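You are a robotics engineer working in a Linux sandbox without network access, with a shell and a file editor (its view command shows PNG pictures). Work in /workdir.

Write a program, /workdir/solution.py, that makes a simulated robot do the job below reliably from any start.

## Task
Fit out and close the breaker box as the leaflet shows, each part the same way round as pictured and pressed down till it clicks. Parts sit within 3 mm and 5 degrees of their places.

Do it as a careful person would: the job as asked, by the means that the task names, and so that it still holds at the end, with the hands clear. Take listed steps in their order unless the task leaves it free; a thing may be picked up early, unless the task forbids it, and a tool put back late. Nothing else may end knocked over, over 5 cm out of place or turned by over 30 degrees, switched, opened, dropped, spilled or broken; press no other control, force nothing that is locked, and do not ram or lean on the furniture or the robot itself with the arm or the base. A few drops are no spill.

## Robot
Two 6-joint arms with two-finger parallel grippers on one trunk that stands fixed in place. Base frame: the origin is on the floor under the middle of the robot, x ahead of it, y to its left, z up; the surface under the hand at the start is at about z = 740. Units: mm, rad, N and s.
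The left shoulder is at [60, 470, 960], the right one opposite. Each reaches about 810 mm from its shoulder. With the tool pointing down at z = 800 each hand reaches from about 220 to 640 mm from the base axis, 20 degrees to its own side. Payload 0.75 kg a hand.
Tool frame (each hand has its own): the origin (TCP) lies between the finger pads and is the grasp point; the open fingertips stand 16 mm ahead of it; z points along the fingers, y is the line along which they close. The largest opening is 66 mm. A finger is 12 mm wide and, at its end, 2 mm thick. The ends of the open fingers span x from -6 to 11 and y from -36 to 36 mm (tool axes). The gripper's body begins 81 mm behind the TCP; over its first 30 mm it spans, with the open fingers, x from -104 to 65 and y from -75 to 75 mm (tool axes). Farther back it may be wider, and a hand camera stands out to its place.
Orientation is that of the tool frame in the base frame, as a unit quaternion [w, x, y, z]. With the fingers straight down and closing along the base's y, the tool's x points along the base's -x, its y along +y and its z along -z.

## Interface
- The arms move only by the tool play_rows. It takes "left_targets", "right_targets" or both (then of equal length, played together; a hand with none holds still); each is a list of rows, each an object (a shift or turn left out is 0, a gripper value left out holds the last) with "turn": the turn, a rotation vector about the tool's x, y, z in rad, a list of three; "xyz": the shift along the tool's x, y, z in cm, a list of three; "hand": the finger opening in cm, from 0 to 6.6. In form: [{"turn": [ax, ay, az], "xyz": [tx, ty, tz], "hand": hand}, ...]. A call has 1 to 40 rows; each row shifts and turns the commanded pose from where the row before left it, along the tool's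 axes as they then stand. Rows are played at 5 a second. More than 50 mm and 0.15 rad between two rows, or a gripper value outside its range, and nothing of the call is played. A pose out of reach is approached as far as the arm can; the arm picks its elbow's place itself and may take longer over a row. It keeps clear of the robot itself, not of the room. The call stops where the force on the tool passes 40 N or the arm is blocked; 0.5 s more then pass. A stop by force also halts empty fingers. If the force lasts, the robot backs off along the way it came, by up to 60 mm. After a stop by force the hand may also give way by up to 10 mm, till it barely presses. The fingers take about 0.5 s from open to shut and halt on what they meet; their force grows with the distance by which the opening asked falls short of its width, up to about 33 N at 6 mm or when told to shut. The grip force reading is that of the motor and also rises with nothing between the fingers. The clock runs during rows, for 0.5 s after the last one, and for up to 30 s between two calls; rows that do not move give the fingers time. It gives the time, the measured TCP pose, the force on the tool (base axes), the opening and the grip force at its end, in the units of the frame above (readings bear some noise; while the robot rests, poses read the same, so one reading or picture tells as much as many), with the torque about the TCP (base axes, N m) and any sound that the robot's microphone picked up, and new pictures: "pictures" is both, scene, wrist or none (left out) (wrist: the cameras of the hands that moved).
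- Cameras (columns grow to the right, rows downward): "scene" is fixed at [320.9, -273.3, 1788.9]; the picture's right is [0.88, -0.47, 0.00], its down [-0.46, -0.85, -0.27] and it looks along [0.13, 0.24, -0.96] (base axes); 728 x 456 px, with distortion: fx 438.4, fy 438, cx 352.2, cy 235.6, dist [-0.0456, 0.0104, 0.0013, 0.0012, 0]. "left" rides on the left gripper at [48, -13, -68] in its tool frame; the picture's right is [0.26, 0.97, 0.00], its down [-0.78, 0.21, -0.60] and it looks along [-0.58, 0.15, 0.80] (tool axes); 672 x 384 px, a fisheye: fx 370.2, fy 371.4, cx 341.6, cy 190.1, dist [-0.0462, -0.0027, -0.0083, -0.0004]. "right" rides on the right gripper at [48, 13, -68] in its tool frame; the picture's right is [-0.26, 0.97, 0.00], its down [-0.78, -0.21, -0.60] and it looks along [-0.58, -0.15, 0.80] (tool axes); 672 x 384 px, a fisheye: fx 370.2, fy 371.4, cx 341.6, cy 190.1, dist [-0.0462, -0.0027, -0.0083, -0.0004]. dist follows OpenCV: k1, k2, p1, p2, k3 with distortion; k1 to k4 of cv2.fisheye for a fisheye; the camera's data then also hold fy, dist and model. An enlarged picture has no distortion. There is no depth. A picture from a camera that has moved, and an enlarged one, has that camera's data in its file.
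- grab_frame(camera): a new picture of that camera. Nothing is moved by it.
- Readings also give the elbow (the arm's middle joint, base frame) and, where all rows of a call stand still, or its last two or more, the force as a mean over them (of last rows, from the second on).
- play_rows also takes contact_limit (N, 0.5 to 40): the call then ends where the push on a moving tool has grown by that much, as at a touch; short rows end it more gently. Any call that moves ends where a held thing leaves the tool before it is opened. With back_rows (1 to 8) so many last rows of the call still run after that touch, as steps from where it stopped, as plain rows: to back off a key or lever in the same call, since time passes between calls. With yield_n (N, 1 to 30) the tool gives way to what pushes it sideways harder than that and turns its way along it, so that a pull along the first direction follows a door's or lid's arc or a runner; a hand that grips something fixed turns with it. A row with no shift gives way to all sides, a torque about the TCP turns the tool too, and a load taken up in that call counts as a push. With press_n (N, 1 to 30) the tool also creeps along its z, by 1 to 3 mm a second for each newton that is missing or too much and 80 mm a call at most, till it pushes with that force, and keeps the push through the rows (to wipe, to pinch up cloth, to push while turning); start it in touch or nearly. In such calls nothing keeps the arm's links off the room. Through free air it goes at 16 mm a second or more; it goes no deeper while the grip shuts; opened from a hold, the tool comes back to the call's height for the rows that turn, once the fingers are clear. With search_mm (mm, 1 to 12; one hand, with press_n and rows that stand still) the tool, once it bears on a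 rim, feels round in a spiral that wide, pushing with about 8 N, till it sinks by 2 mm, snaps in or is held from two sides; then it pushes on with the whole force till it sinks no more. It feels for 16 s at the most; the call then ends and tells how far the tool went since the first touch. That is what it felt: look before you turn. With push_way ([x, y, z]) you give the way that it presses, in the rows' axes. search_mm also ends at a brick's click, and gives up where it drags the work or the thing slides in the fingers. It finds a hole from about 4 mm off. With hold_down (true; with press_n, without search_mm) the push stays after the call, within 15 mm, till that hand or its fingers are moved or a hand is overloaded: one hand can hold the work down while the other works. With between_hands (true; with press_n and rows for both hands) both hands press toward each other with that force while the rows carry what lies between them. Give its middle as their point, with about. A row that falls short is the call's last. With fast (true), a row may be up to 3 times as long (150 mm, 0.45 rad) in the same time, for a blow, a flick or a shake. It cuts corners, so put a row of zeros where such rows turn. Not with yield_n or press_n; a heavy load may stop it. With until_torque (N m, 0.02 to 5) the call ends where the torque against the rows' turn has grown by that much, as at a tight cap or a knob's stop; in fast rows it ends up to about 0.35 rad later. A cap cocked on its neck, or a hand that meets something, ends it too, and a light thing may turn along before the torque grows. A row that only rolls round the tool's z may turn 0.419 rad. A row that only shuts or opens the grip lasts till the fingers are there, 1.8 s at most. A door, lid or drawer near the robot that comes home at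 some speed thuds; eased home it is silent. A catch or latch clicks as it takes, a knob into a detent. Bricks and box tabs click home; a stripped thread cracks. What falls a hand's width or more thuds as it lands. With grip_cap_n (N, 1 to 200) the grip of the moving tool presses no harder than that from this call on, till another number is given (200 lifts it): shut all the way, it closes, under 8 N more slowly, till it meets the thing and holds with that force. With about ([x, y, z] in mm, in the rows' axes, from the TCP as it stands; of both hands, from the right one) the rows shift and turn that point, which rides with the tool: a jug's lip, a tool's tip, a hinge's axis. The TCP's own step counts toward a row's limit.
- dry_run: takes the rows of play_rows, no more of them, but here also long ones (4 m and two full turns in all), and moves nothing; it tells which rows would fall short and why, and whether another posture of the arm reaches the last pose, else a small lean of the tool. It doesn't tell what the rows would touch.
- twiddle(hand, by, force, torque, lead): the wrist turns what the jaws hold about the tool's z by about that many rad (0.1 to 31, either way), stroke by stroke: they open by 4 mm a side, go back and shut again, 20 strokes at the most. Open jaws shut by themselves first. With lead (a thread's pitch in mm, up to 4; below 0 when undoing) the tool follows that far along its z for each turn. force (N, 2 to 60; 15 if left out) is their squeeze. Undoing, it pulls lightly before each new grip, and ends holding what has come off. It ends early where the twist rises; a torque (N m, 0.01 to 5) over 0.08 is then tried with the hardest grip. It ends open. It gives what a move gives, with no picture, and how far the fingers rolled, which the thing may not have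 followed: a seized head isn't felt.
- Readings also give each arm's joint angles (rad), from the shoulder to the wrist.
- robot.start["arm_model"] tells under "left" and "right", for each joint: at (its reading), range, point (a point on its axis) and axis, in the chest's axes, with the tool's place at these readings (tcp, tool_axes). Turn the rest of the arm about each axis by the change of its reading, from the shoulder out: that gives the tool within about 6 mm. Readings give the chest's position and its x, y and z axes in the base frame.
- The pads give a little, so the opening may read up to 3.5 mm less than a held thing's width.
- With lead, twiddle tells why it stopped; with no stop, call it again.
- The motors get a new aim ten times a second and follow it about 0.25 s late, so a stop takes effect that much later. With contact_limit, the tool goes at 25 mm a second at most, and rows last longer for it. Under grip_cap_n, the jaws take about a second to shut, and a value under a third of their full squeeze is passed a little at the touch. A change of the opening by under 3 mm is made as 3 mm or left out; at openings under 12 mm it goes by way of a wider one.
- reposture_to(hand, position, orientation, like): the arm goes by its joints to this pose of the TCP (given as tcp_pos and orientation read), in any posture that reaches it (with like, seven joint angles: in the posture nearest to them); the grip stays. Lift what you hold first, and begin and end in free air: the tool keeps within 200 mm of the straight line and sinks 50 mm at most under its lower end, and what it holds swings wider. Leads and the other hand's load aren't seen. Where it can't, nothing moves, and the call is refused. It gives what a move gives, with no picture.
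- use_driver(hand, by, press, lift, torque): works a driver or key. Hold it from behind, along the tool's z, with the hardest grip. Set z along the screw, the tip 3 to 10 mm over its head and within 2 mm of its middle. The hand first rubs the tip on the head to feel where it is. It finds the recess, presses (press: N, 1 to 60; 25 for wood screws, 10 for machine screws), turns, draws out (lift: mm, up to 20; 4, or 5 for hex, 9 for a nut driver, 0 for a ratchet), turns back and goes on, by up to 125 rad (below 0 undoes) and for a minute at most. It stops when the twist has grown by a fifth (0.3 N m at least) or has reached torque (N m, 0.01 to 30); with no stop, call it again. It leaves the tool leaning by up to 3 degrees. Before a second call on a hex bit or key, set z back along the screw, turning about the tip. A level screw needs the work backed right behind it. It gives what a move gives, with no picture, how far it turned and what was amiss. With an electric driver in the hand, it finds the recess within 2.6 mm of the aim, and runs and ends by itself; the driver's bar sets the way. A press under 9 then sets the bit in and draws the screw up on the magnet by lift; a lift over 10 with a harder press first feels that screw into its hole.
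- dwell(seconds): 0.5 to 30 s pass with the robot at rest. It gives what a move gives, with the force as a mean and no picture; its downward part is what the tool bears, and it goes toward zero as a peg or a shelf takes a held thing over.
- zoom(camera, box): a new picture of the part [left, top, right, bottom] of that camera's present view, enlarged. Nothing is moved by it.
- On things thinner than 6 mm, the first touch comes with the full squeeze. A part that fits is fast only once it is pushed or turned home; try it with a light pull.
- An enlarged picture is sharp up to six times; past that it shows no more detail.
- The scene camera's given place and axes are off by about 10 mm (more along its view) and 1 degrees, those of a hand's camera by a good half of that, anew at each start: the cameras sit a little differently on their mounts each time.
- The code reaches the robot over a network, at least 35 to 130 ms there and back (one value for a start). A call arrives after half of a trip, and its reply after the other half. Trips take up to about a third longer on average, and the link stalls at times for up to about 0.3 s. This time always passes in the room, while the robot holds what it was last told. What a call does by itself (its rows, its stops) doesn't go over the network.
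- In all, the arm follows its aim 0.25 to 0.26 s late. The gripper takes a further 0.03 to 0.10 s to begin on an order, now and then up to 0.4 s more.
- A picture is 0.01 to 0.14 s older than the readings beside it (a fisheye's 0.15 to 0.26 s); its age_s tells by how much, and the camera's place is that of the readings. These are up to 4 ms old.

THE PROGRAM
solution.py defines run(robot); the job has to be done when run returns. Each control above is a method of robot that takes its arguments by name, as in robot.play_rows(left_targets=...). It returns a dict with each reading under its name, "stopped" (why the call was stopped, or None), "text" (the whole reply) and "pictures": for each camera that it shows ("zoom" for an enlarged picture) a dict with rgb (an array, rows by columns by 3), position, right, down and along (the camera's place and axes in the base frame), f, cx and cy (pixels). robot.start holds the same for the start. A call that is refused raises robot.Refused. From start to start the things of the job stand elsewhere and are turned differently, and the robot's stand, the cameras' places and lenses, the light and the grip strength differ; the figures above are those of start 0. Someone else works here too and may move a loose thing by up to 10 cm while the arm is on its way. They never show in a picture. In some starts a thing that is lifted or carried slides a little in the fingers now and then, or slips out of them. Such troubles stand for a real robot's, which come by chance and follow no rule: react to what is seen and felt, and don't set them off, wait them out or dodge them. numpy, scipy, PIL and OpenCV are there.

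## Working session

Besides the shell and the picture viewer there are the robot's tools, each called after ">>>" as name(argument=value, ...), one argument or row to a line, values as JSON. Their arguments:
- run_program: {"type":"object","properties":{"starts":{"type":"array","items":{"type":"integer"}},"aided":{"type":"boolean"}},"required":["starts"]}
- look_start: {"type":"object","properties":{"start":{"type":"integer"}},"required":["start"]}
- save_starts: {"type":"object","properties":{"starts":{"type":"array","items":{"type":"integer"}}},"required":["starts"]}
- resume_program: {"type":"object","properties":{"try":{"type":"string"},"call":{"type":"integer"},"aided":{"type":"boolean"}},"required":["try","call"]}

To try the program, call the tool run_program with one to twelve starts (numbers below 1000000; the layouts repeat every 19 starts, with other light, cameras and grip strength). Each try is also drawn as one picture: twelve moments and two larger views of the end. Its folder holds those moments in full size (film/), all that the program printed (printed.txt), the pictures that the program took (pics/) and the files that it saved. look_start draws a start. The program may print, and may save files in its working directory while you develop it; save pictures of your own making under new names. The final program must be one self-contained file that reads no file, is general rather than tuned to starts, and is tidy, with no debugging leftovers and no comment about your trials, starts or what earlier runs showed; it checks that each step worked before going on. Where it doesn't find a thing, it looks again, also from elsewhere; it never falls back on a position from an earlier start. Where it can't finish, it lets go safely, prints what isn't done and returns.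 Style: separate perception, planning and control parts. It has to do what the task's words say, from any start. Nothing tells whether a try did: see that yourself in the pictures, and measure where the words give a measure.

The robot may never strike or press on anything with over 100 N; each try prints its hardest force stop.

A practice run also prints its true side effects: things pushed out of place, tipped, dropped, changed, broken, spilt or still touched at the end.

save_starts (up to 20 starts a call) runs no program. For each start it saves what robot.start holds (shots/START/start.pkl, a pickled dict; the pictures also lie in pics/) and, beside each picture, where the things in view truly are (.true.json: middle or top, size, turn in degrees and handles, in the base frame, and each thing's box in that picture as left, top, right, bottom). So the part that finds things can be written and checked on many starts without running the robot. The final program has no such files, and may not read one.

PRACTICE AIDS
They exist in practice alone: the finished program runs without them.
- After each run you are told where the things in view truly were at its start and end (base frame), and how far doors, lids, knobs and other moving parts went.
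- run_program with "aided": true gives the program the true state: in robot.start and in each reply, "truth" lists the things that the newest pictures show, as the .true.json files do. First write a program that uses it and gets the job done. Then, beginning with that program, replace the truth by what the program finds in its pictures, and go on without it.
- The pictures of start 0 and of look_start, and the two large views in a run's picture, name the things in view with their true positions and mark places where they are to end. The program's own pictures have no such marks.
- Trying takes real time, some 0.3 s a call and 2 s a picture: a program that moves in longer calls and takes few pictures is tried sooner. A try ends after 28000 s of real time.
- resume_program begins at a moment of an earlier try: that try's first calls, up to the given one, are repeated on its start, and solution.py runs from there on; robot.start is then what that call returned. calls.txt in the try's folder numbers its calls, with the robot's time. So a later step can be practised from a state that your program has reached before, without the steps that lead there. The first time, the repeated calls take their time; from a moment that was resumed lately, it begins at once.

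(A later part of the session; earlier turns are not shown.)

>>> run_program(
  starts=[50,54,69,73,85,37,57,65,62,77],
  aided=true,
)

```text
start 50: the program ran to its end; ended at 2266 s after 1535 calls; force stops 1, the hardest at 40 N; side effects: none; picture: runs/025_start50/film.png
truly, at the start (base frame, mm): neutral bar middle [480.0, -235.0, 763.0], turned -90.0 degrees; earth bar middle [480.0, -330.0, 763.0], turned -90.0 degrees; cable entry middle [475.0, -77.0, 755.0], turned -164.0 degrees; cable entry middle [366.0, -152.0, 747.0], turned 88.0 degrees; red-lever main switch middle [698.0, 287.0, 766.0], turned 0.0 degrees; blue-lever safety switch middle [701.0, 197.0, 766.0], turned 0.0 degrees; orange-lever breaker middle [475.0, 250.0, 783.0], turned -90.0 degrees; black-lever breaker middle [475.0, 350.0, 783.0], turned -90.0 degrees; black-lever breaker middle [475.0, 200.0, 783.0], turned -90.0 degrees; green-lever breaker middle [475.0, 300.0, 783.0], turned -90.0 degrees; green-lever breaker middle [475.0, 150.0, 783.0], turned -90.0 degrees; comb busbar middle [428.0, -30.0, 763.0], turned -90.0 degrees; front cover middle [610.0, -310.0, 778.0], turned -90.0 degrees; blanking plate middle [418.0, -355.0, 754.0], turned -90.0 degrees; blanking plate middle [395.0, -453.0, 751.0], turned -6.0 degrees; breaker box board middle [540.0, -30.0, 748.0], turned -90.0 degrees
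truly, at the end (base frame, mm): neutral bar middle [654.0, 19.0, 766.0], turned -90.0 degrees; earth bar middle [654.0, -77.0, 766.0], turned -90.0 degrees; cable entry middle [520.0, 31.0, 763.0], turned 89.0 degrees; cable entry middle [520.0, -89.0, 763.0], turned 90.0 degrees; red-lever main switch middle [596.0, 52.0, 790.0], turned -90.0 degrees; blue-lever safety switch middle [596.0, 16.0, 790.0], turned -90.0 degrees; orange-lever breaker middle [596.0, -11.0, 790.0], turned -90.0 degrees; black-lever breaker middle [596.0, -29.0, 790.0], turned -90.0 degrees; black-lever breaker middle [596.0, -47.0, 790.0], turned -90.0 degrees; green-lever breaker middle [596.0, -65.0, 790.0], turned -91.0 degrees; green-lever breaker middle [596.0, -83.0, 790.0], turned -90.0 degrees; comb busbar middle [561.0, -38.0, 799.0], turned -90.0 degrees; front cover middle [596.0, -29.0, 802.0], turned -90.0 degrees; blanking plate middle [596.0, -101.0, 820.0], turned -90.0 degrees; blanking plate middle [596.0, -119.0, 820.0], turned -90.0 degrees; brown carton left bottom flap middle [433.0, -925.0, 748.0], turned to 0.0 degrees (shut 90.0, open 0.0)
truly, parts that move: brown carton left bottom flap turns from 90 (shut) to 0 (open) degrees: 0 at the start, 0 to 0 on the way, 0 at the end
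Setback: the main switch had to be pushed free
Setback: the left arm was stopped: stopped in row 1 (left hand): the held thing left the tool; the commanded pose is now the measured one
The breaker box is fitted out and closed.

start 54: the program ran to its end; ended at 1839 s after 1294 calls; force stops 0; side effects: none; picture: runs/025_start54/film.png
truly, at the start (base frame, mm): neutral bar middle [530.0, -135.0, 763.0], turned -90.0 degrees; earth bar middle [530.0, -230.0, 763.0], turned -90.0 degrees; cable entry middle [438.0, -98.0, 755.0], turned -36.0 degrees; cable entry middle [468.0, -180.0, 757.0], turned -90.0 degrees; red-lever main switch middle [738.0, 381.0, 766.0], turned -4.0 degrees; blue-lever safety switch middle [738.0, 293.0, 766.0], turned 13.0 degrees; orange-lever breaker middle [525.0, 350.0, 783.0], turned -90.0 degrees; black-lever breaker middle [525.0, 450.0, 783.0], turned -90.0 degrees; black-lever breaker middle [525.0, 300.0, 783.0], turned -90.0 degrees; green-lever breaker middle [525.0, 400.0, 783.0], turned -90.0 degrees; green-lever breaker middle [525.0, 250.0, 783.0], turned -90.0 degrees; comb busbar middle [478.0, 70.0, 763.0], turned -90.0 degrees; front cover middle [660.0, -210.0, 778.0], turned -90.0 degrees; blanking plate middle [468.0, -255.0, 754.0], turned -90.0 degrees; blanking plate middle [489.0, -343.0, 753.0], turned -65.0 degrees; breaker box board middle [590.0, 70.0, 748.0], turned -90.0 degrees
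truly, at the end (base frame, mm): neutral bar middle [704.0, 118.0, 766.0], turned -90.0 degrees; earth bar middle [704.0, 22.0, 766.0], turned -89.0 degrees; cable entry middle [569.0, 9.0, 763.0], turned 90.0 degrees; cable entry middle [569.0, 129.0, 763.0], turned -90.0 degrees; red-lever main switch middle [646.0, 151.0, 790.0], turned -90.0 degrees; blue-lever safety switch middle [646.0, 114.0, 790.0], turned -90.0 degrees; orange-lever breaker middle [646.0, 88.0, 790.0], turned -90.0 degrees; black-lever breaker middle [646.0, 51.0, 790.0], turned -91.0 degrees; black-lever breaker middle [646.0, 69.0, 789.0], turned -91.0 degrees; green-lever breaker middle [646.0, 15.0, 790.0], turned -90.0 degrees; green-lever breaker middle [646.0, 33.0, 790.0], turned -91.0 degrees; comb busbar middle [610.0, 61.0, 799.0], turned -91.0 degrees; front cover middle [646.0, 69.0, 802.0], turned -90.0 degrees; blanking plate middle [646.0, -21.0, 820.0], turned -90.0 degrees; blanking plate middle [646.0, -2.0, 820.0], turned 89.0 degrees; brown carton left bottom flap middle [483.0, -825.0, 748.0], turned to 0.0 degrees (shut 90.0, open 0.0)
truly, parts that move: brown carton left bottom flap turns from 90 (shut) to 0 (open) degrees: 0 at the start, 0 to 0 on the way, 0 at the end
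Setback: the fingers were held up
The breaker box is fitted out and closed.

start 69: the program ran to its end; ended at 2107 s after 1403 calls; force stops 1, the hardest at 40 N; side effects: none; picture: runs/025_start69/film.png
truly, at the start (base frame, mm): neutral bar middle [480.0, -235.0, 763.0], turned -90.0 degrees; earth bar middle [480.0, -330.0, 763.0], turned -90.0 degrees; cable entry middle [475.0, -77.0, 755.0], turned -164.0 degrees; cable entry middle [366.0, -152.0, 747.0], turned 88.0 degrees; red-lever main switch middle [698.0, 287.0, 766.0], turned 0.0 degrees; blue-lever safety switch middle [701.0, 197.0, 766.0], turned 0.0 degrees; orange-lever breaker middle [475.0, 250.0, 783.0], turned -90.0 degrees; black-lever breaker middle [475.0, 350.0, 783.0], turned -90.0 degrees; black-lever breaker middle [475.0, 200.0, 783.0], turned -90.0 degrees; green-lever breaker middle [475.0, 300.0, 783.0], turned -90.0 degrees; green-lever breaker middle [475.0, 150.0, 783.0], turned -90.0 degrees; comb busbar middle [428.0, -30.0, 763.0], turned -90.0 degrees; front cover middle [610.0, -310.0, 778.0], turned -90.0 degrees; blanking plate middle [418.0, -355.0, 754.0], turned -90.0 degrees; blanking plate middle [395.0, -453.0, 751.0], turned -6.0 degrees; breaker box board middle [540.0, -30.0, 748.0], turned -90.0 degrees
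truly, at the end (base frame, mm): neutral bar middle [654.0, 19.0, 766.0], turned -90.0 degrees; earth bar middle [654.0, -77.0, 766.0], turned -90.0 degrees; cable entry middle [520.0, -89.0, 763.0], turned -90.0 degrees; cable entry middle [520.0, 31.0, 763.0], turned 90.0 degrees; red-lever main switch middle [596.0, 52.0, 790.0], turned -89.0 degrees; blue-lever safety switch middle [596.0, 16.0, 789.0], turned -89.0 degrees; orange-lever breaker middle [596.0, -11.0, 789.0], turned -89.0 degrees; black-lever breaker middle [596.0, -29.0, 789.0], turned -90.0 degrees; black-lever breaker middle [596.0, -47.0, 790.0], turned -90.0 degrees; green-lever breaker middle [596.0, -65.0, 790.0], turned -90.0 degrees; green-lever breaker middle [596.0, -83.0, 790.0], turned -90.0 degrees; comb busbar middle [561.0, -38.0, 799.0], turned -90.0 degrees; front cover middle [596.0, -29.0, 802.0], turned -90.0 degrees; blanking plate middle [596.0, -101.0, 820.0], turned -90.0 degrees; blanking plate middle [596.0, -119.0, 820.0], turned -90.0 degrees; brown carton left bottom flap middle [433.0, -925.0, 748.0], turned to 0.0 degrees (shut 90.0, open 0.0)
truly, parts that move: brown carton left bottom flap turns from 90 (shut) to 0 (open) degrees: 0 at the start, 0 to 0 on the way, 0 at the end
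Setback: the main switch had to be pushed free
The breaker box is fitted out and closed.

start 73: the program ran to its end; ended at 1362 s after 1004 calls; force stops 0; side effects: none; picture: runs/025_start73/film.png
truly, at the start (base frame, mm): neutral bar middle [530.0, -135.0, 763.0], turned -90.0 degrees; earth bar middle [530.0, -230.0, 763.0], turned -90.0 degrees; cable entry middle [438.0, -98.0, 755.0], turned -36.0 degrees; cable entry middle [468.0, -180.0, 757.0], turned -90.0 degrees; red-lever main switch middle [738.0, 381.0, 766.0], turned -4.0 degrees; blue-lever safety switch middle [738.0, 293.0, 766.0], turned 12.0 degrees; orange-lever breaker middle [525.0, 350.0, 783.0], turned -90.0 degrees; black-lever breaker middle [525.0, 450.0, 783.0], turned -90.0 degrees; black-lever breaker middle [525.0, 300.0, 783.0], turned -90.0 degrees; green-lever breaker middle [525.0, 400.0, 783.0], turned -90.0 degrees; green-lever breaker middle [525.0, 250.0, 783.0], turned -90.0 degrees; comb busbar middle [478.0, 70.0, 763.0], turned -90.0 degrees; front cover middle [660.0, -210.0, 778.0], turned -90.0 degrees; blanking plate middle [468.0, -255.0, 754.0], turned -90.0 degrees; blanking plate middle [488.0, -343.0, 753.0], turned -65.0 degrees; breaker box board middle [590.0, 70.0, 748.0], turned -90.0 degrees
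truly, at the end (base frame, mm): neutral bar middle [530.0, -135.0, 763.0], turned -90.0 degrees; earth bar middle [530.0, -230.0, 763.0], turned -90.0 degrees; cable entry middle [477.0, -43.0, 799.0], turned 94.0 degrees; cable entry middle [470.0, 77.0, 796.0], turned -85.0 degrees; red-lever main switch middle [738.0, 381.0, 766.0], turned -5.0 degrees; blue-lever safety switch middle [738.0, 293.0, 766.0], turned 14.0 degrees; orange-lever breaker middle [525.0, 350.0, 783.0], turned -90.0 degrees; black-lever breaker middle [525.0, 450.0, 783.0], turned -90.0 degrees; black-lever breaker middle [525.0, 300.0, 783.0], turned -90.0 degrees; green-lever breaker middle [525.0, 400.0, 783.0], turned -90.0 degrees; green-lever breaker middle [525.0, 250.0, 783.0], turned -90.0 degrees; comb busbar middle [479.0, 76.0, 763.0], turned -90.0 degrees; front cover middle [659.0, -218.0, 778.0], turned -88.0 degrees; blanking plate middle [468.0, -255.0, 754.0], turned -90.0 degrees; blanking plate middle [489.0, -347.0, 751.0], turned -74.0 degrees; brown carton left bottom flap middle [483.0, -825.0, 748.0], turned to 0.0 degrees (shut 90.0, open 0.0)
truly, parts that move: brown carton left bottom flap turns from 90 (shut) to 0 (open) degrees: 0 at the start, 0 to 0 on the way, 0 at the end
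Setback: the cable entry does not click
Setback: the cable entry is not where it was
Setback: the cable entry is not where it was
Setback: the fingers did not take hold as planned
Setback: the fingers were held up
Setback: the fingers were held up
Setback: the fingers were held up
Setback: the fingers were held up
Setback: the fingers were held up
Setback: the fingers were held up
Giving up: too many setbacks.
Setback: the fingers were held up
Setback: the fingers were held up
Setback: the fingers were held up
Setback: the fingers were held up
Setback: the fingers were held up
Setback: the fingers were held up
Setback: the fingers were held up
Setback: the fingers were held up
Setback: the fingers were held up
Setback: the fingers were held up
Not done: fitting the cable entry, fitting the neutral bar, fitting the earth bar, fitting the main switch, fitting the safety switch, fitting the orange breaker, fitting the black breaker, fitting the black breaker, fitting the green breaker, fitting the green breaker, fitting the busbar, fitting the cover, fitting the blanking plate, fitting the blanking plate, tidying up

start 85: the program ran to its end; ended at 2063 s after 1329 calls; force stops 1, the hardest at 40 N; side effects: none; picture: runs/025_start85/film.png
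truly, at the start (base frame, mm): neutral bar middle [466.0, -137.0, 754.0], turned -16.0 degrees; earth bar middle [480.0, -280.0, 763.0], turned -90.0 degrees; cable entry middle [367.0, -78.0, 747.0], turned 84.0 degrees; cable entry middle [410.0, -253.0, 755.0], turned 151.0 degrees; red-lever main switch middle [689.0, 369.0, 766.0], turned -9.0 degrees; blue-lever safety switch middle [683.0, 236.0, 766.0], turned -12.0 degrees; orange-lever breaker middle [475.0, 300.0, 783.0], turned -90.0 degrees; black-lever breaker middle [475.0, 400.0, 783.0], turned -90.0 degrees; black-lever breaker middle [475.0, 250.0, 783.0], turned -90.0 degrees; green-lever breaker middle [475.0, 350.0, 783.0], turned -90.0 degrees; green-lever breaker middle [475.0, 200.0, 783.0], turned -90.0 degrees; comb busbar middle [428.0, 20.0, 763.0], turned -90.0 degrees; front cover middle [668.0, -272.0, 778.0], turned -95.0 degrees; blanking plate middle [418.0, -305.0, 754.0], turned -90.0 degrees; blanking plate middle [407.0, -401.0, 751.0], turned -147.0 degrees; breaker box board middle [540.0, 20.0, 748.0], turned -90.0 degrees
truly, at the end (base frame, mm): neutral bar middle [654.0, 67.0, 766.0], turned 90.0 degrees; earth bar middle [654.0, -29.0, 766.0], turned -90.0 degrees; cable entry middle [520.0, -41.0, 763.0], turned -89.0 degrees; cable entry middle [520.0, 79.0, 763.0], turned 90.0 degrees; red-lever main switch middle [596.0, 101.0, 790.0], turned -90.0 degrees; blue-lever safety switch middle [596.0, 65.0, 790.0], turned -90.0 degrees; orange-lever breaker middle [596.0, 37.0, 790.0], turned -89.0 degrees; black-lever breaker middle [596.0, 19.0, 790.0], turned -89.0 degrees; black-lever breaker middle [596.0, 1.0, 789.0], turned -90.0 degrees; green-lever breaker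 middle [596.0, -35.0, 790.0], turned -90.0 degrees; green-lever breaker middle [596.0, -17.0, 790.0], turned -90.0 degrees; comb busbar middle [561.0, 10.0, 799.0], turned -90.0 degrees; front cover middle [596.0, 19.0, 802.0], turned -90.0 degrees; blanking plate middle [596.0, -53.0, 820.0], turned -90.0 degrees; blanking plate middle [596.0, -71.0, 820.0], turned 90.0 degrees; brown carton left bottom flap middle [433.0, -875.0, 748.0], turned to 0.0 degrees (shut 90.0, open 0.0)
truly, parts that move: brown carton left bottom flap turns from 90 (shut) to 0 (open) degrees: 0 at the start, 0 to 0 on the way, 0 at the end
Setback: the cable entry is not where it was
The breaker box is fitted out and closed.

start 37: the program ran to its end; ended at 1905 s after 1222 calls; force stops 2, the hardest at 40 N; side effects: none; picture: runs/025_start37/film.png
truly, at the start (base frame, mm): neutral bar middle [430.0, -185.0, 763.0], turned -90.0 degrees; earth bar middle [430.0, -280.0, 763.0], turned -90.0 degrees; cable entry middle [379.0, -141.0, 755.0], turned 128.0 degrees; cable entry middle [316.0, -141.0, 752.0], turned -36.0 degrees; red-lever main switch middle [588.0, 307.0, 766.0], turned -94.0 degrees; blue-lever safety switch middle [565.0, 235.0, 783.0], turned -90.0 degrees; orange-lever breaker middle [425.0, 300.0, 783.0], turned -90.0 degrees; black-lever breaker middle [425.0, 400.0, 783.0], turned -90.0 degrees; black-lever breaker middle [425.0, 250.0, 783.0], turned -90.0 degrees; green-lever breaker middle [425.0, 350.0, 783.0], turned -90.0 degrees; green-lever breaker middle [425.0, 200.0, 783.0], turned -90.0 degrees; comb busbar middle [378.0, 20.0, 763.0], turned -90.0 degrees; front cover middle [560.0, -260.0, 778.0], turned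 -90.0 degrees; blanking plate middle [368.0, -305.0, 754.0], turned -90.0 degrees; blanking plate middle [396.0, -392.0, 754.0], turned 20.0 degrees; breaker box board middle [490.0, 20.0, 748.0], turned -90.0 degrees
truly, at the end (base frame, mm): neutral bar middle [604.0, 67.0, 766.0], turned -90.0 degrees; earth bar middle [604.0, -29.0, 766.0], turned -90.0 degrees; cable entry middle [469.0, -41.0, 763.0], turned 90.0 degrees; cable entry middle [469.0, 79.0, 763.0], turned 90.0 degrees; red-lever main switch middle [546.0, 100.0, 790.0], turned -90.0 degrees; blue-lever safety switch middle [546.0, 64.0, 789.0], turned -90.0 degrees; orange-lever breaker middle [546.0, 37.0, 789.0], turned -90.0 degrees; black-lever breaker middle [546.0, 1.0, 790.0], turned -90.0 degrees; black-lever breaker middle [546.0, 19.0, 790.0], turned -90.0 degrees; green-lever breaker middle [546.0, -17.0, 790.0], turned -90.0 degrees; green-lever breaker middle [546.0, -35.0, 790.0], turned -91.0 degrees; comb busbar middle [510.0, 10.0, 799.0], turned -90.0 degrees; front cover middle [546.0, 19.0, 802.0], turned -90.0 degrees; blanking plate middle [546.0, -53.0, 820.0], turned -90.0 degrees; blanking plate middle [546.0, -71.0, 820.0], turned -90.0 degrees; brown carton left bottom flap middle [383.0, -875.0, 748.0], turned to 0.0 degrees (shut 90.0, open 0.0)
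truly, parts that move: brown carton left bottom flap turns from 90 (shut) to 0 (open) degrees: 0 at the start, 0 to 0 on the way, 0 at the end
The breaker box is fitted out and closed.

start 57: the program ran to its end; ended at 1530 s after 1028 calls; force stops 0; side effects: none; picture: runs/025_start57/film.png
truly, at the start (base frame, mm): neutral bar middle [430.0, -235.0, 763.0], turned -90.0 degrees; earth bar middle [430.0, -330.0, 763.0], turned -90.0 degrees; cable entry middle [353.0, -189.0, 755.0], turned -87.0 degrees; cable entry middle [368.0, -280.0, 757.0], turned -90.0 degrees; red-lever main switch middle [662.0, 293.0, 764.0], turned 0.0 degrees; blue-lever safety switch middle [642.0, 190.0, 766.0], turned 5.0 degrees; orange-lever breaker middle [425.0, 250.0, 783.0], turned -90.0 degrees; black-lever breaker middle [425.0, 350.0, 783.0], turned -90.0 degrees; black-lever breaker middle [425.0, 200.0, 783.0], turned -90.0 degrees; green-lever breaker middle [425.0, 300.0, 783.0], turned -90.0 degrees; green-lever breaker middle [425.0, 150.0, 783.0], turned -90.0 degrees; comb busbar middle [389.0, -88.0, 755.0], turned 6.0 degrees; front cover middle [560.0, -310.0, 778.0], turned -90.0 degrees; blanking plate middle [434.0, -187.0, 754.0], turned 91.0 degrees; blanking plate middle [368.0, -405.0, 754.0], turned -90.0 degrees; breaker box board middle [490.0, -30.0, 748.0], turned -90.0 degrees
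truly, at the end (base frame, mm): neutral bar middle [604.0, 20.0, 766.0], turned -90.0 degrees; earth bar middle [604.0, -76.0, 766.0], turned 90.0 degrees; cable entry middle [469.0, -88.0, 763.0], turned 90.0 degrees; cable entry middle [469.0, 32.0, 763.0], turned -90.0 degrees; red-lever main switch middle [546.0, 53.0, 790.0], turned -91.0 degrees; blue-lever safety switch middle [546.0, 17.0, 789.0], turned -91.0 degrees; orange-lever breaker middle [546.0, -10.0, 789.0], turned -90.0 degrees; black-lever breaker middle [546.0, -46.0, 789.0], turned -91.0 degrees; black-lever breaker middle [546.0, -28.0, 790.0], turned -91.0 degrees; green-lever breaker middle [546.0, -82.0, 790.0], turned -90.0 degrees; green-lever breaker middle [546.0, -64.0, 790.0], turned -90.0 degrees; comb busbar middle [510.0, -37.0, 799.0], turned -90.0 degrees; front cover middle [546.0, -28.0, 802.0], turned -90.0 degrees; blanking plate middle [546.0, -118.0, 820.0], turned 91.0 degrees; blanking plate middle [546.0, -100.0, 820.0], turned 90.0 degrees; brown carton left bottom flap middle [383.0, -925.0, 748.0], turned to 0.0 degrees (shut 90.0, open 0.0)
truly, parts that move: brown carton left bottom flap turns from 90 (shut) to 0 (open) degrees: 0 at the start, 0 to 0 on the way, 0 at the end
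The breaker box is fitted out and closed.

start 65: the program ran to its end; ended at 1880 s after 1273 calls; force stops 0; side effects: none; picture: runs/025_start65/film.png
truly, at the start (base frame, mm): neutral bar middle [480.0, -135.0, 763.0], turned -90.0 degrees; earth bar middle [480.0, -230.0, 763.0], turned -90.0 degrees; cable entry middle [393.0, -86.0, 755.0], turned 0.0 degrees; cable entry middle [364.0, -27.0, 750.0], turned -66.0 degrees; red-lever main switch middle [686.0, 355.0, 766.0], turned -38.0 degrees; blue-lever safety switch middle [709.0, 270.0, 764.0], turned 0.0 degrees; orange-lever breaker middle [475.0, 350.0, 783.0], turned -90.0 degrees; black-lever breaker middle [475.0, 450.0, 783.0], turned -90.0 degrees; black-lever breaker middle [475.0, 300.0, 783.0], turned -90.0 degrees; green-lever breaker middle [475.0, 400.0, 783.0], turned -90.0 degrees; green-lever breaker middle [475.0, 250.0, 783.0], turned -90.0 degrees; comb busbar middle [428.0, 70.0, 763.0], turned -90.0 degrees; front cover middle [610.0, -210.0, 778.0], turned -90.0 degrees; blanking plate middle [418.0, -255.0, 754.0], turned -90.0 degrees; blanking plate middle [400.0, -361.0, 749.0], turned 91.0 degrees; breaker box board middle [540.0, 70.0, 748.0], turned -90.0 degrees
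truly, at the end (base frame, mm): neutral bar middle [654.0, 117.0, 766.0], turned -90.0 degrees; earth bar middle [654.0, 21.0, 766.0], turned -90.0 degrees; cable entry middle [520.0, 129.0, 763.0], turned -90.0 degrees; cable entry middle [520.0, 9.0, 763.0], turned 90.0 degrees; red-lever main switch middle [596.0, 150.0, 790.0], turned -90.0 degrees; blue-lever safety switch middle [597.0, 115.0, 789.0], turned -90.0 degrees; orange-lever breaker middle [596.0, 87.0, 789.0], turned -90.0 degrees; black-lever breaker middle [596.0, 51.0, 790.0], turned -89.0 degrees; black-lever breaker middle [596.0, 70.0, 789.0], turned -90.0 degrees; green-lever breaker middle [596.0, 15.0, 789.0], turned -90.0 degrees; green-lever breaker middle [596.0, 33.0, 790.0], turned -89.0 degrees; comb busbar middle [561.0, 60.0, 799.0], turned -90.0 degrees; front cover middle [596.0, 69.0, 802.0], turned -90.0 degrees; blanking plate middle [596.0, -3.0, 820.0], turned -91.0 degrees; blanking plate middle [596.0, -21.0, 820.0], turned -91.0 degrees; brown carton left bottom flap middle [433.0, -825.0, 748.0], turned to 0.0 degrees (shut 90.0, open 0.0)
truly, parts that move: brown carton left bottom flap turns from 90 (shut) to 0 (open) degrees: 0 at the start, 0 to 0 on the way, 0 at the end
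The breaker box is fitted out and closed.

start 62: the program ran to its end; ended at 2284 s after 2066 calls; force stops 1, the hardest at 40 N; side effects: none; picture: runs/025_start62/film.png
truly, at the start (base frame, mm): neutral bar middle [480.0, -185.0, 763.0], turned -90.0 degrees; earth bar middle [491.0, -258.0, 754.0], turned -167.0 degrees; cable entry middle [418.0, -165.0, 757.0], turned -90.0 degrees; cable entry middle [368.0, -146.0, 752.0], turned 56.0 degrees; red-lever main switch middle [615.0, 365.0, 783.0], turned -90.0 degrees; blue-lever safety switch middle [712.0, 250.0, 764.0], turned 5.0 degrees; orange-lever breaker middle [475.0, 300.0, 783.0], turned -90.0 degrees; black-lever breaker middle [475.0, 400.0, 783.0], turned -90.0 degrees; black-lever breaker middle [475.0, 250.0, 783.0], turned -90.0 degrees; green-lever breaker middle [475.0, 350.0, 783.0], turned -90.0 degrees; green-lever breaker middle [475.0, 200.0, 783.0], turned -90.0 degrees; comb busbar middle [428.0, 20.0, 763.0], turned -90.0 degrees; front cover middle [610.0, -260.0, 778.0], turned -90.0 degrees; blanking plate middle [418.0, -305.0, 754.0], turned -90.0 degrees; blanking plate middle [369.0, -374.0, 751.0], turned 58.0 degrees; breaker box board middle [540.0, 20.0, 748.0], turned -90.0 degrees
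truly, at the end (base frame, mm): neutral bar middle [654.0, 67.0, 766.0], turned -90.0 degrees; earth bar middle [654.0, -29.0, 766.0], turned 91.0 degrees; cable entry middle [520.0, 79.0, 763.0], turned -90.0 degrees; cable entry middle [520.0, -41.0, 763.0], turned -90.0 degrees; red-lever main switch middle [596.0, 100.0, 790.0], turned -90.0 degrees; blue-lever safety switch middle [596.0, 64.0, 789.0], turned -90.0 degrees; orange-lever breaker middle [596.0, 37.0, 790.0], turned -90.0 degrees; black-lever breaker middle [597.0, 1.0, 789.0], turned -89.0 degrees; black-lever breaker middle [596.0, 19.0, 789.0], turned -90.0 degrees; green-lever breaker middle [596.0, -35.0, 790.0], turned -90.0 degrees; green-lever breaker middle [597.0, -17.0, 789.0], turned -90.0 degrees; comb busbar middle [561.0, 10.0, 799.0], turned -90.0 degrees; front cover middle [596.0, 19.0, 802.0], turned -90.0 degrees; blanking plate middle [596.0, -71.0, 820.0], turned 90.0 degrees; blanking plate middle [596.0, -53.0, 820.0], turned -90.0 degrees; brown carton left bottom flap middle [433.0, -875.0, 748.0], turned to 0.0 degrees (shut 90.0, open 0.0)
truly, parts that move: brown carton left bottom flap turns from 90 (shut) to 0 (open) degrees: 0 at the start, 0 to 0 on the way, 0 at the end
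Setback: the left arm was stopped: stopped in row 5 (left hand): the held thing left the tool; the commanded pose is now the measured one
Setback: no black breaker is to be seen
Setback: no black breaker is to be seen
Setback: no black breaker is to be seen
Setback: no black breaker is to be seen
Setback: no black breaker is to be seen
The breaker box is fitted out and closed.

start 77: the program ran to its end; ended at 1736 s after 1101 calls; force stops 1, the hardest at 40 N; side effects: none; picture: runs/025_start77/film.png
truly, at the start (base frame, mm): neutral bar middle [480.0, -185.0, 763.0], turned -90.0 degrees; earth bar middle [480.0, -280.0, 763.0], turned -90.0 degrees; cable entry middle [418.0, -165.0, 757.0], turned -90.0 degrees; cable entry middle [375.0, -41.0, 753.0], turned -163.0 degrees; red-lever main switch middle [615.0, 365.0, 783.0], turned -90.0 degrees; blue-lever safety switch middle [667.0, 286.0, 766.0], turned 29.0 degrees; orange-lever breaker middle [475.0, 300.0, 783.0], turned -90.0 degrees; black-lever breaker middle [475.0, 400.0, 783.0], turned -90.0 degrees; black-lever breaker middle [475.0, 250.0, 783.0], turned -90.0 degrees; green-lever breaker middle [475.0, 350.0, 783.0], turned -90.0 degrees; green-lever breaker middle [475.0, 200.0, 783.0], turned -90.0 degrees; comb busbar middle [428.0, 20.0, 763.0], turned -90.0 degrees; front cover middle [610.0, -260.0, 778.0], turned -90.0 degrees; blanking plate middle [367.0, -291.0, 746.0], turned 173.0 degrees; blanking plate middle [401.0, -365.0, 754.0], turned 41.0 degrees; breaker box board middle [540.0, 20.0, 748.0], turned -90.0 degrees
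truly, at the end (base frame, mm): neutral bar middle [654.0, 67.0, 766.0], turned -89.0 degrees; earth bar middle [654.0, -29.0, 766.0], turned -91.0 degrees; cable entry middle [520.0, 79.0, 763.0], turned -90.0 degrees; cable entry middle [520.0, -41.0, 763.0], turned -90.0 degrees; red-lever main switch middle [596.0, 100.0, 790.0], turned -90.0 degrees; blue-lever safety switch middle [596.0, 64.0, 790.0], turned -90.0 degrees; orange-lever breaker middle [596.0, 37.0, 789.0], turned -90.0 degrees; black-lever breaker middle [596.0, 1.0, 790.0], turned -90.0 degrees; black-lever breaker middle [596.0, 20.0, 789.0], turned -90.0 degrees; green-lever breaker middle [596.0, -35.0, 790.0], turned -90.0 degrees; green-lever breaker middle [596.0, -17.0, 790.0], turned -91.0 degrees; comb busbar middle [561.0, 10.0, 799.0], turned -90.0 degrees; front cover middle [596.0, 19.0, 802.0], turned -90.0 degrees; blanking plate middle [596.0, -71.0, 820.0], turned 90.0 degrees; blanking plate middle [596.0, -53.0, 820.0], turned -91.0 degrees; brown carton left bottom flap middle [433.0, -875.0, 748.0], turned to 0.0 degrees (shut 90.0, open 0.0)
truly, parts that move: brown carton left bottom flap turns from 90 (shut) to 0 (open) degrees: 0 at the start, 0 to 0 on the way, 0 at the end
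The breaker box is fitted out and closed.
```

```bash
cd /workdir && ls && ls src && wc -l src/* && ls -d */025* 2>/dev/null | head -20
```

```text
armfit.py
armfit0.py
armfit1.py
ba.py
ba2.py
bak
base0.py
dev.py
ed.py
exp0.py
fake.py
fitfric.py
jl.py
lg.sh
lib.py
mk.sh
mkdev.sh
mkexp.sh
mont.py
old
pic.sh
pics
rp.py
runs
shots
solution.py
src
start0
t1.py
t10.py
t2.py
t3.py
t4.py
t7.py
t8.py
t9.py
tmp
util.py
a_geometry.py
b_models.py
c_kinematics.py
d_vision.py
e_search.py
f_scene.py
g_plan.py
h_arm.py
i_skills.py
j_job.py
   102 src/a_geometry.py
   296 src/b_models.py
   128 src/c_kinematics.py
   342 src/d_vision.py
   268 src/e_search.py
   248 src/f_scene.py
   439 src/g_plan.py
   259 src/h_arm.py
   303 src/i_skills.py
   183 src/j_job.py
  2568 total
runs/025_start37
runs/025_start50
runs/025_start54
runs/025_start57
runs/025_start62
runs/025_start65
runs/025_start69
runs/025_start73
runs/025_start77
runs/025_start85
```

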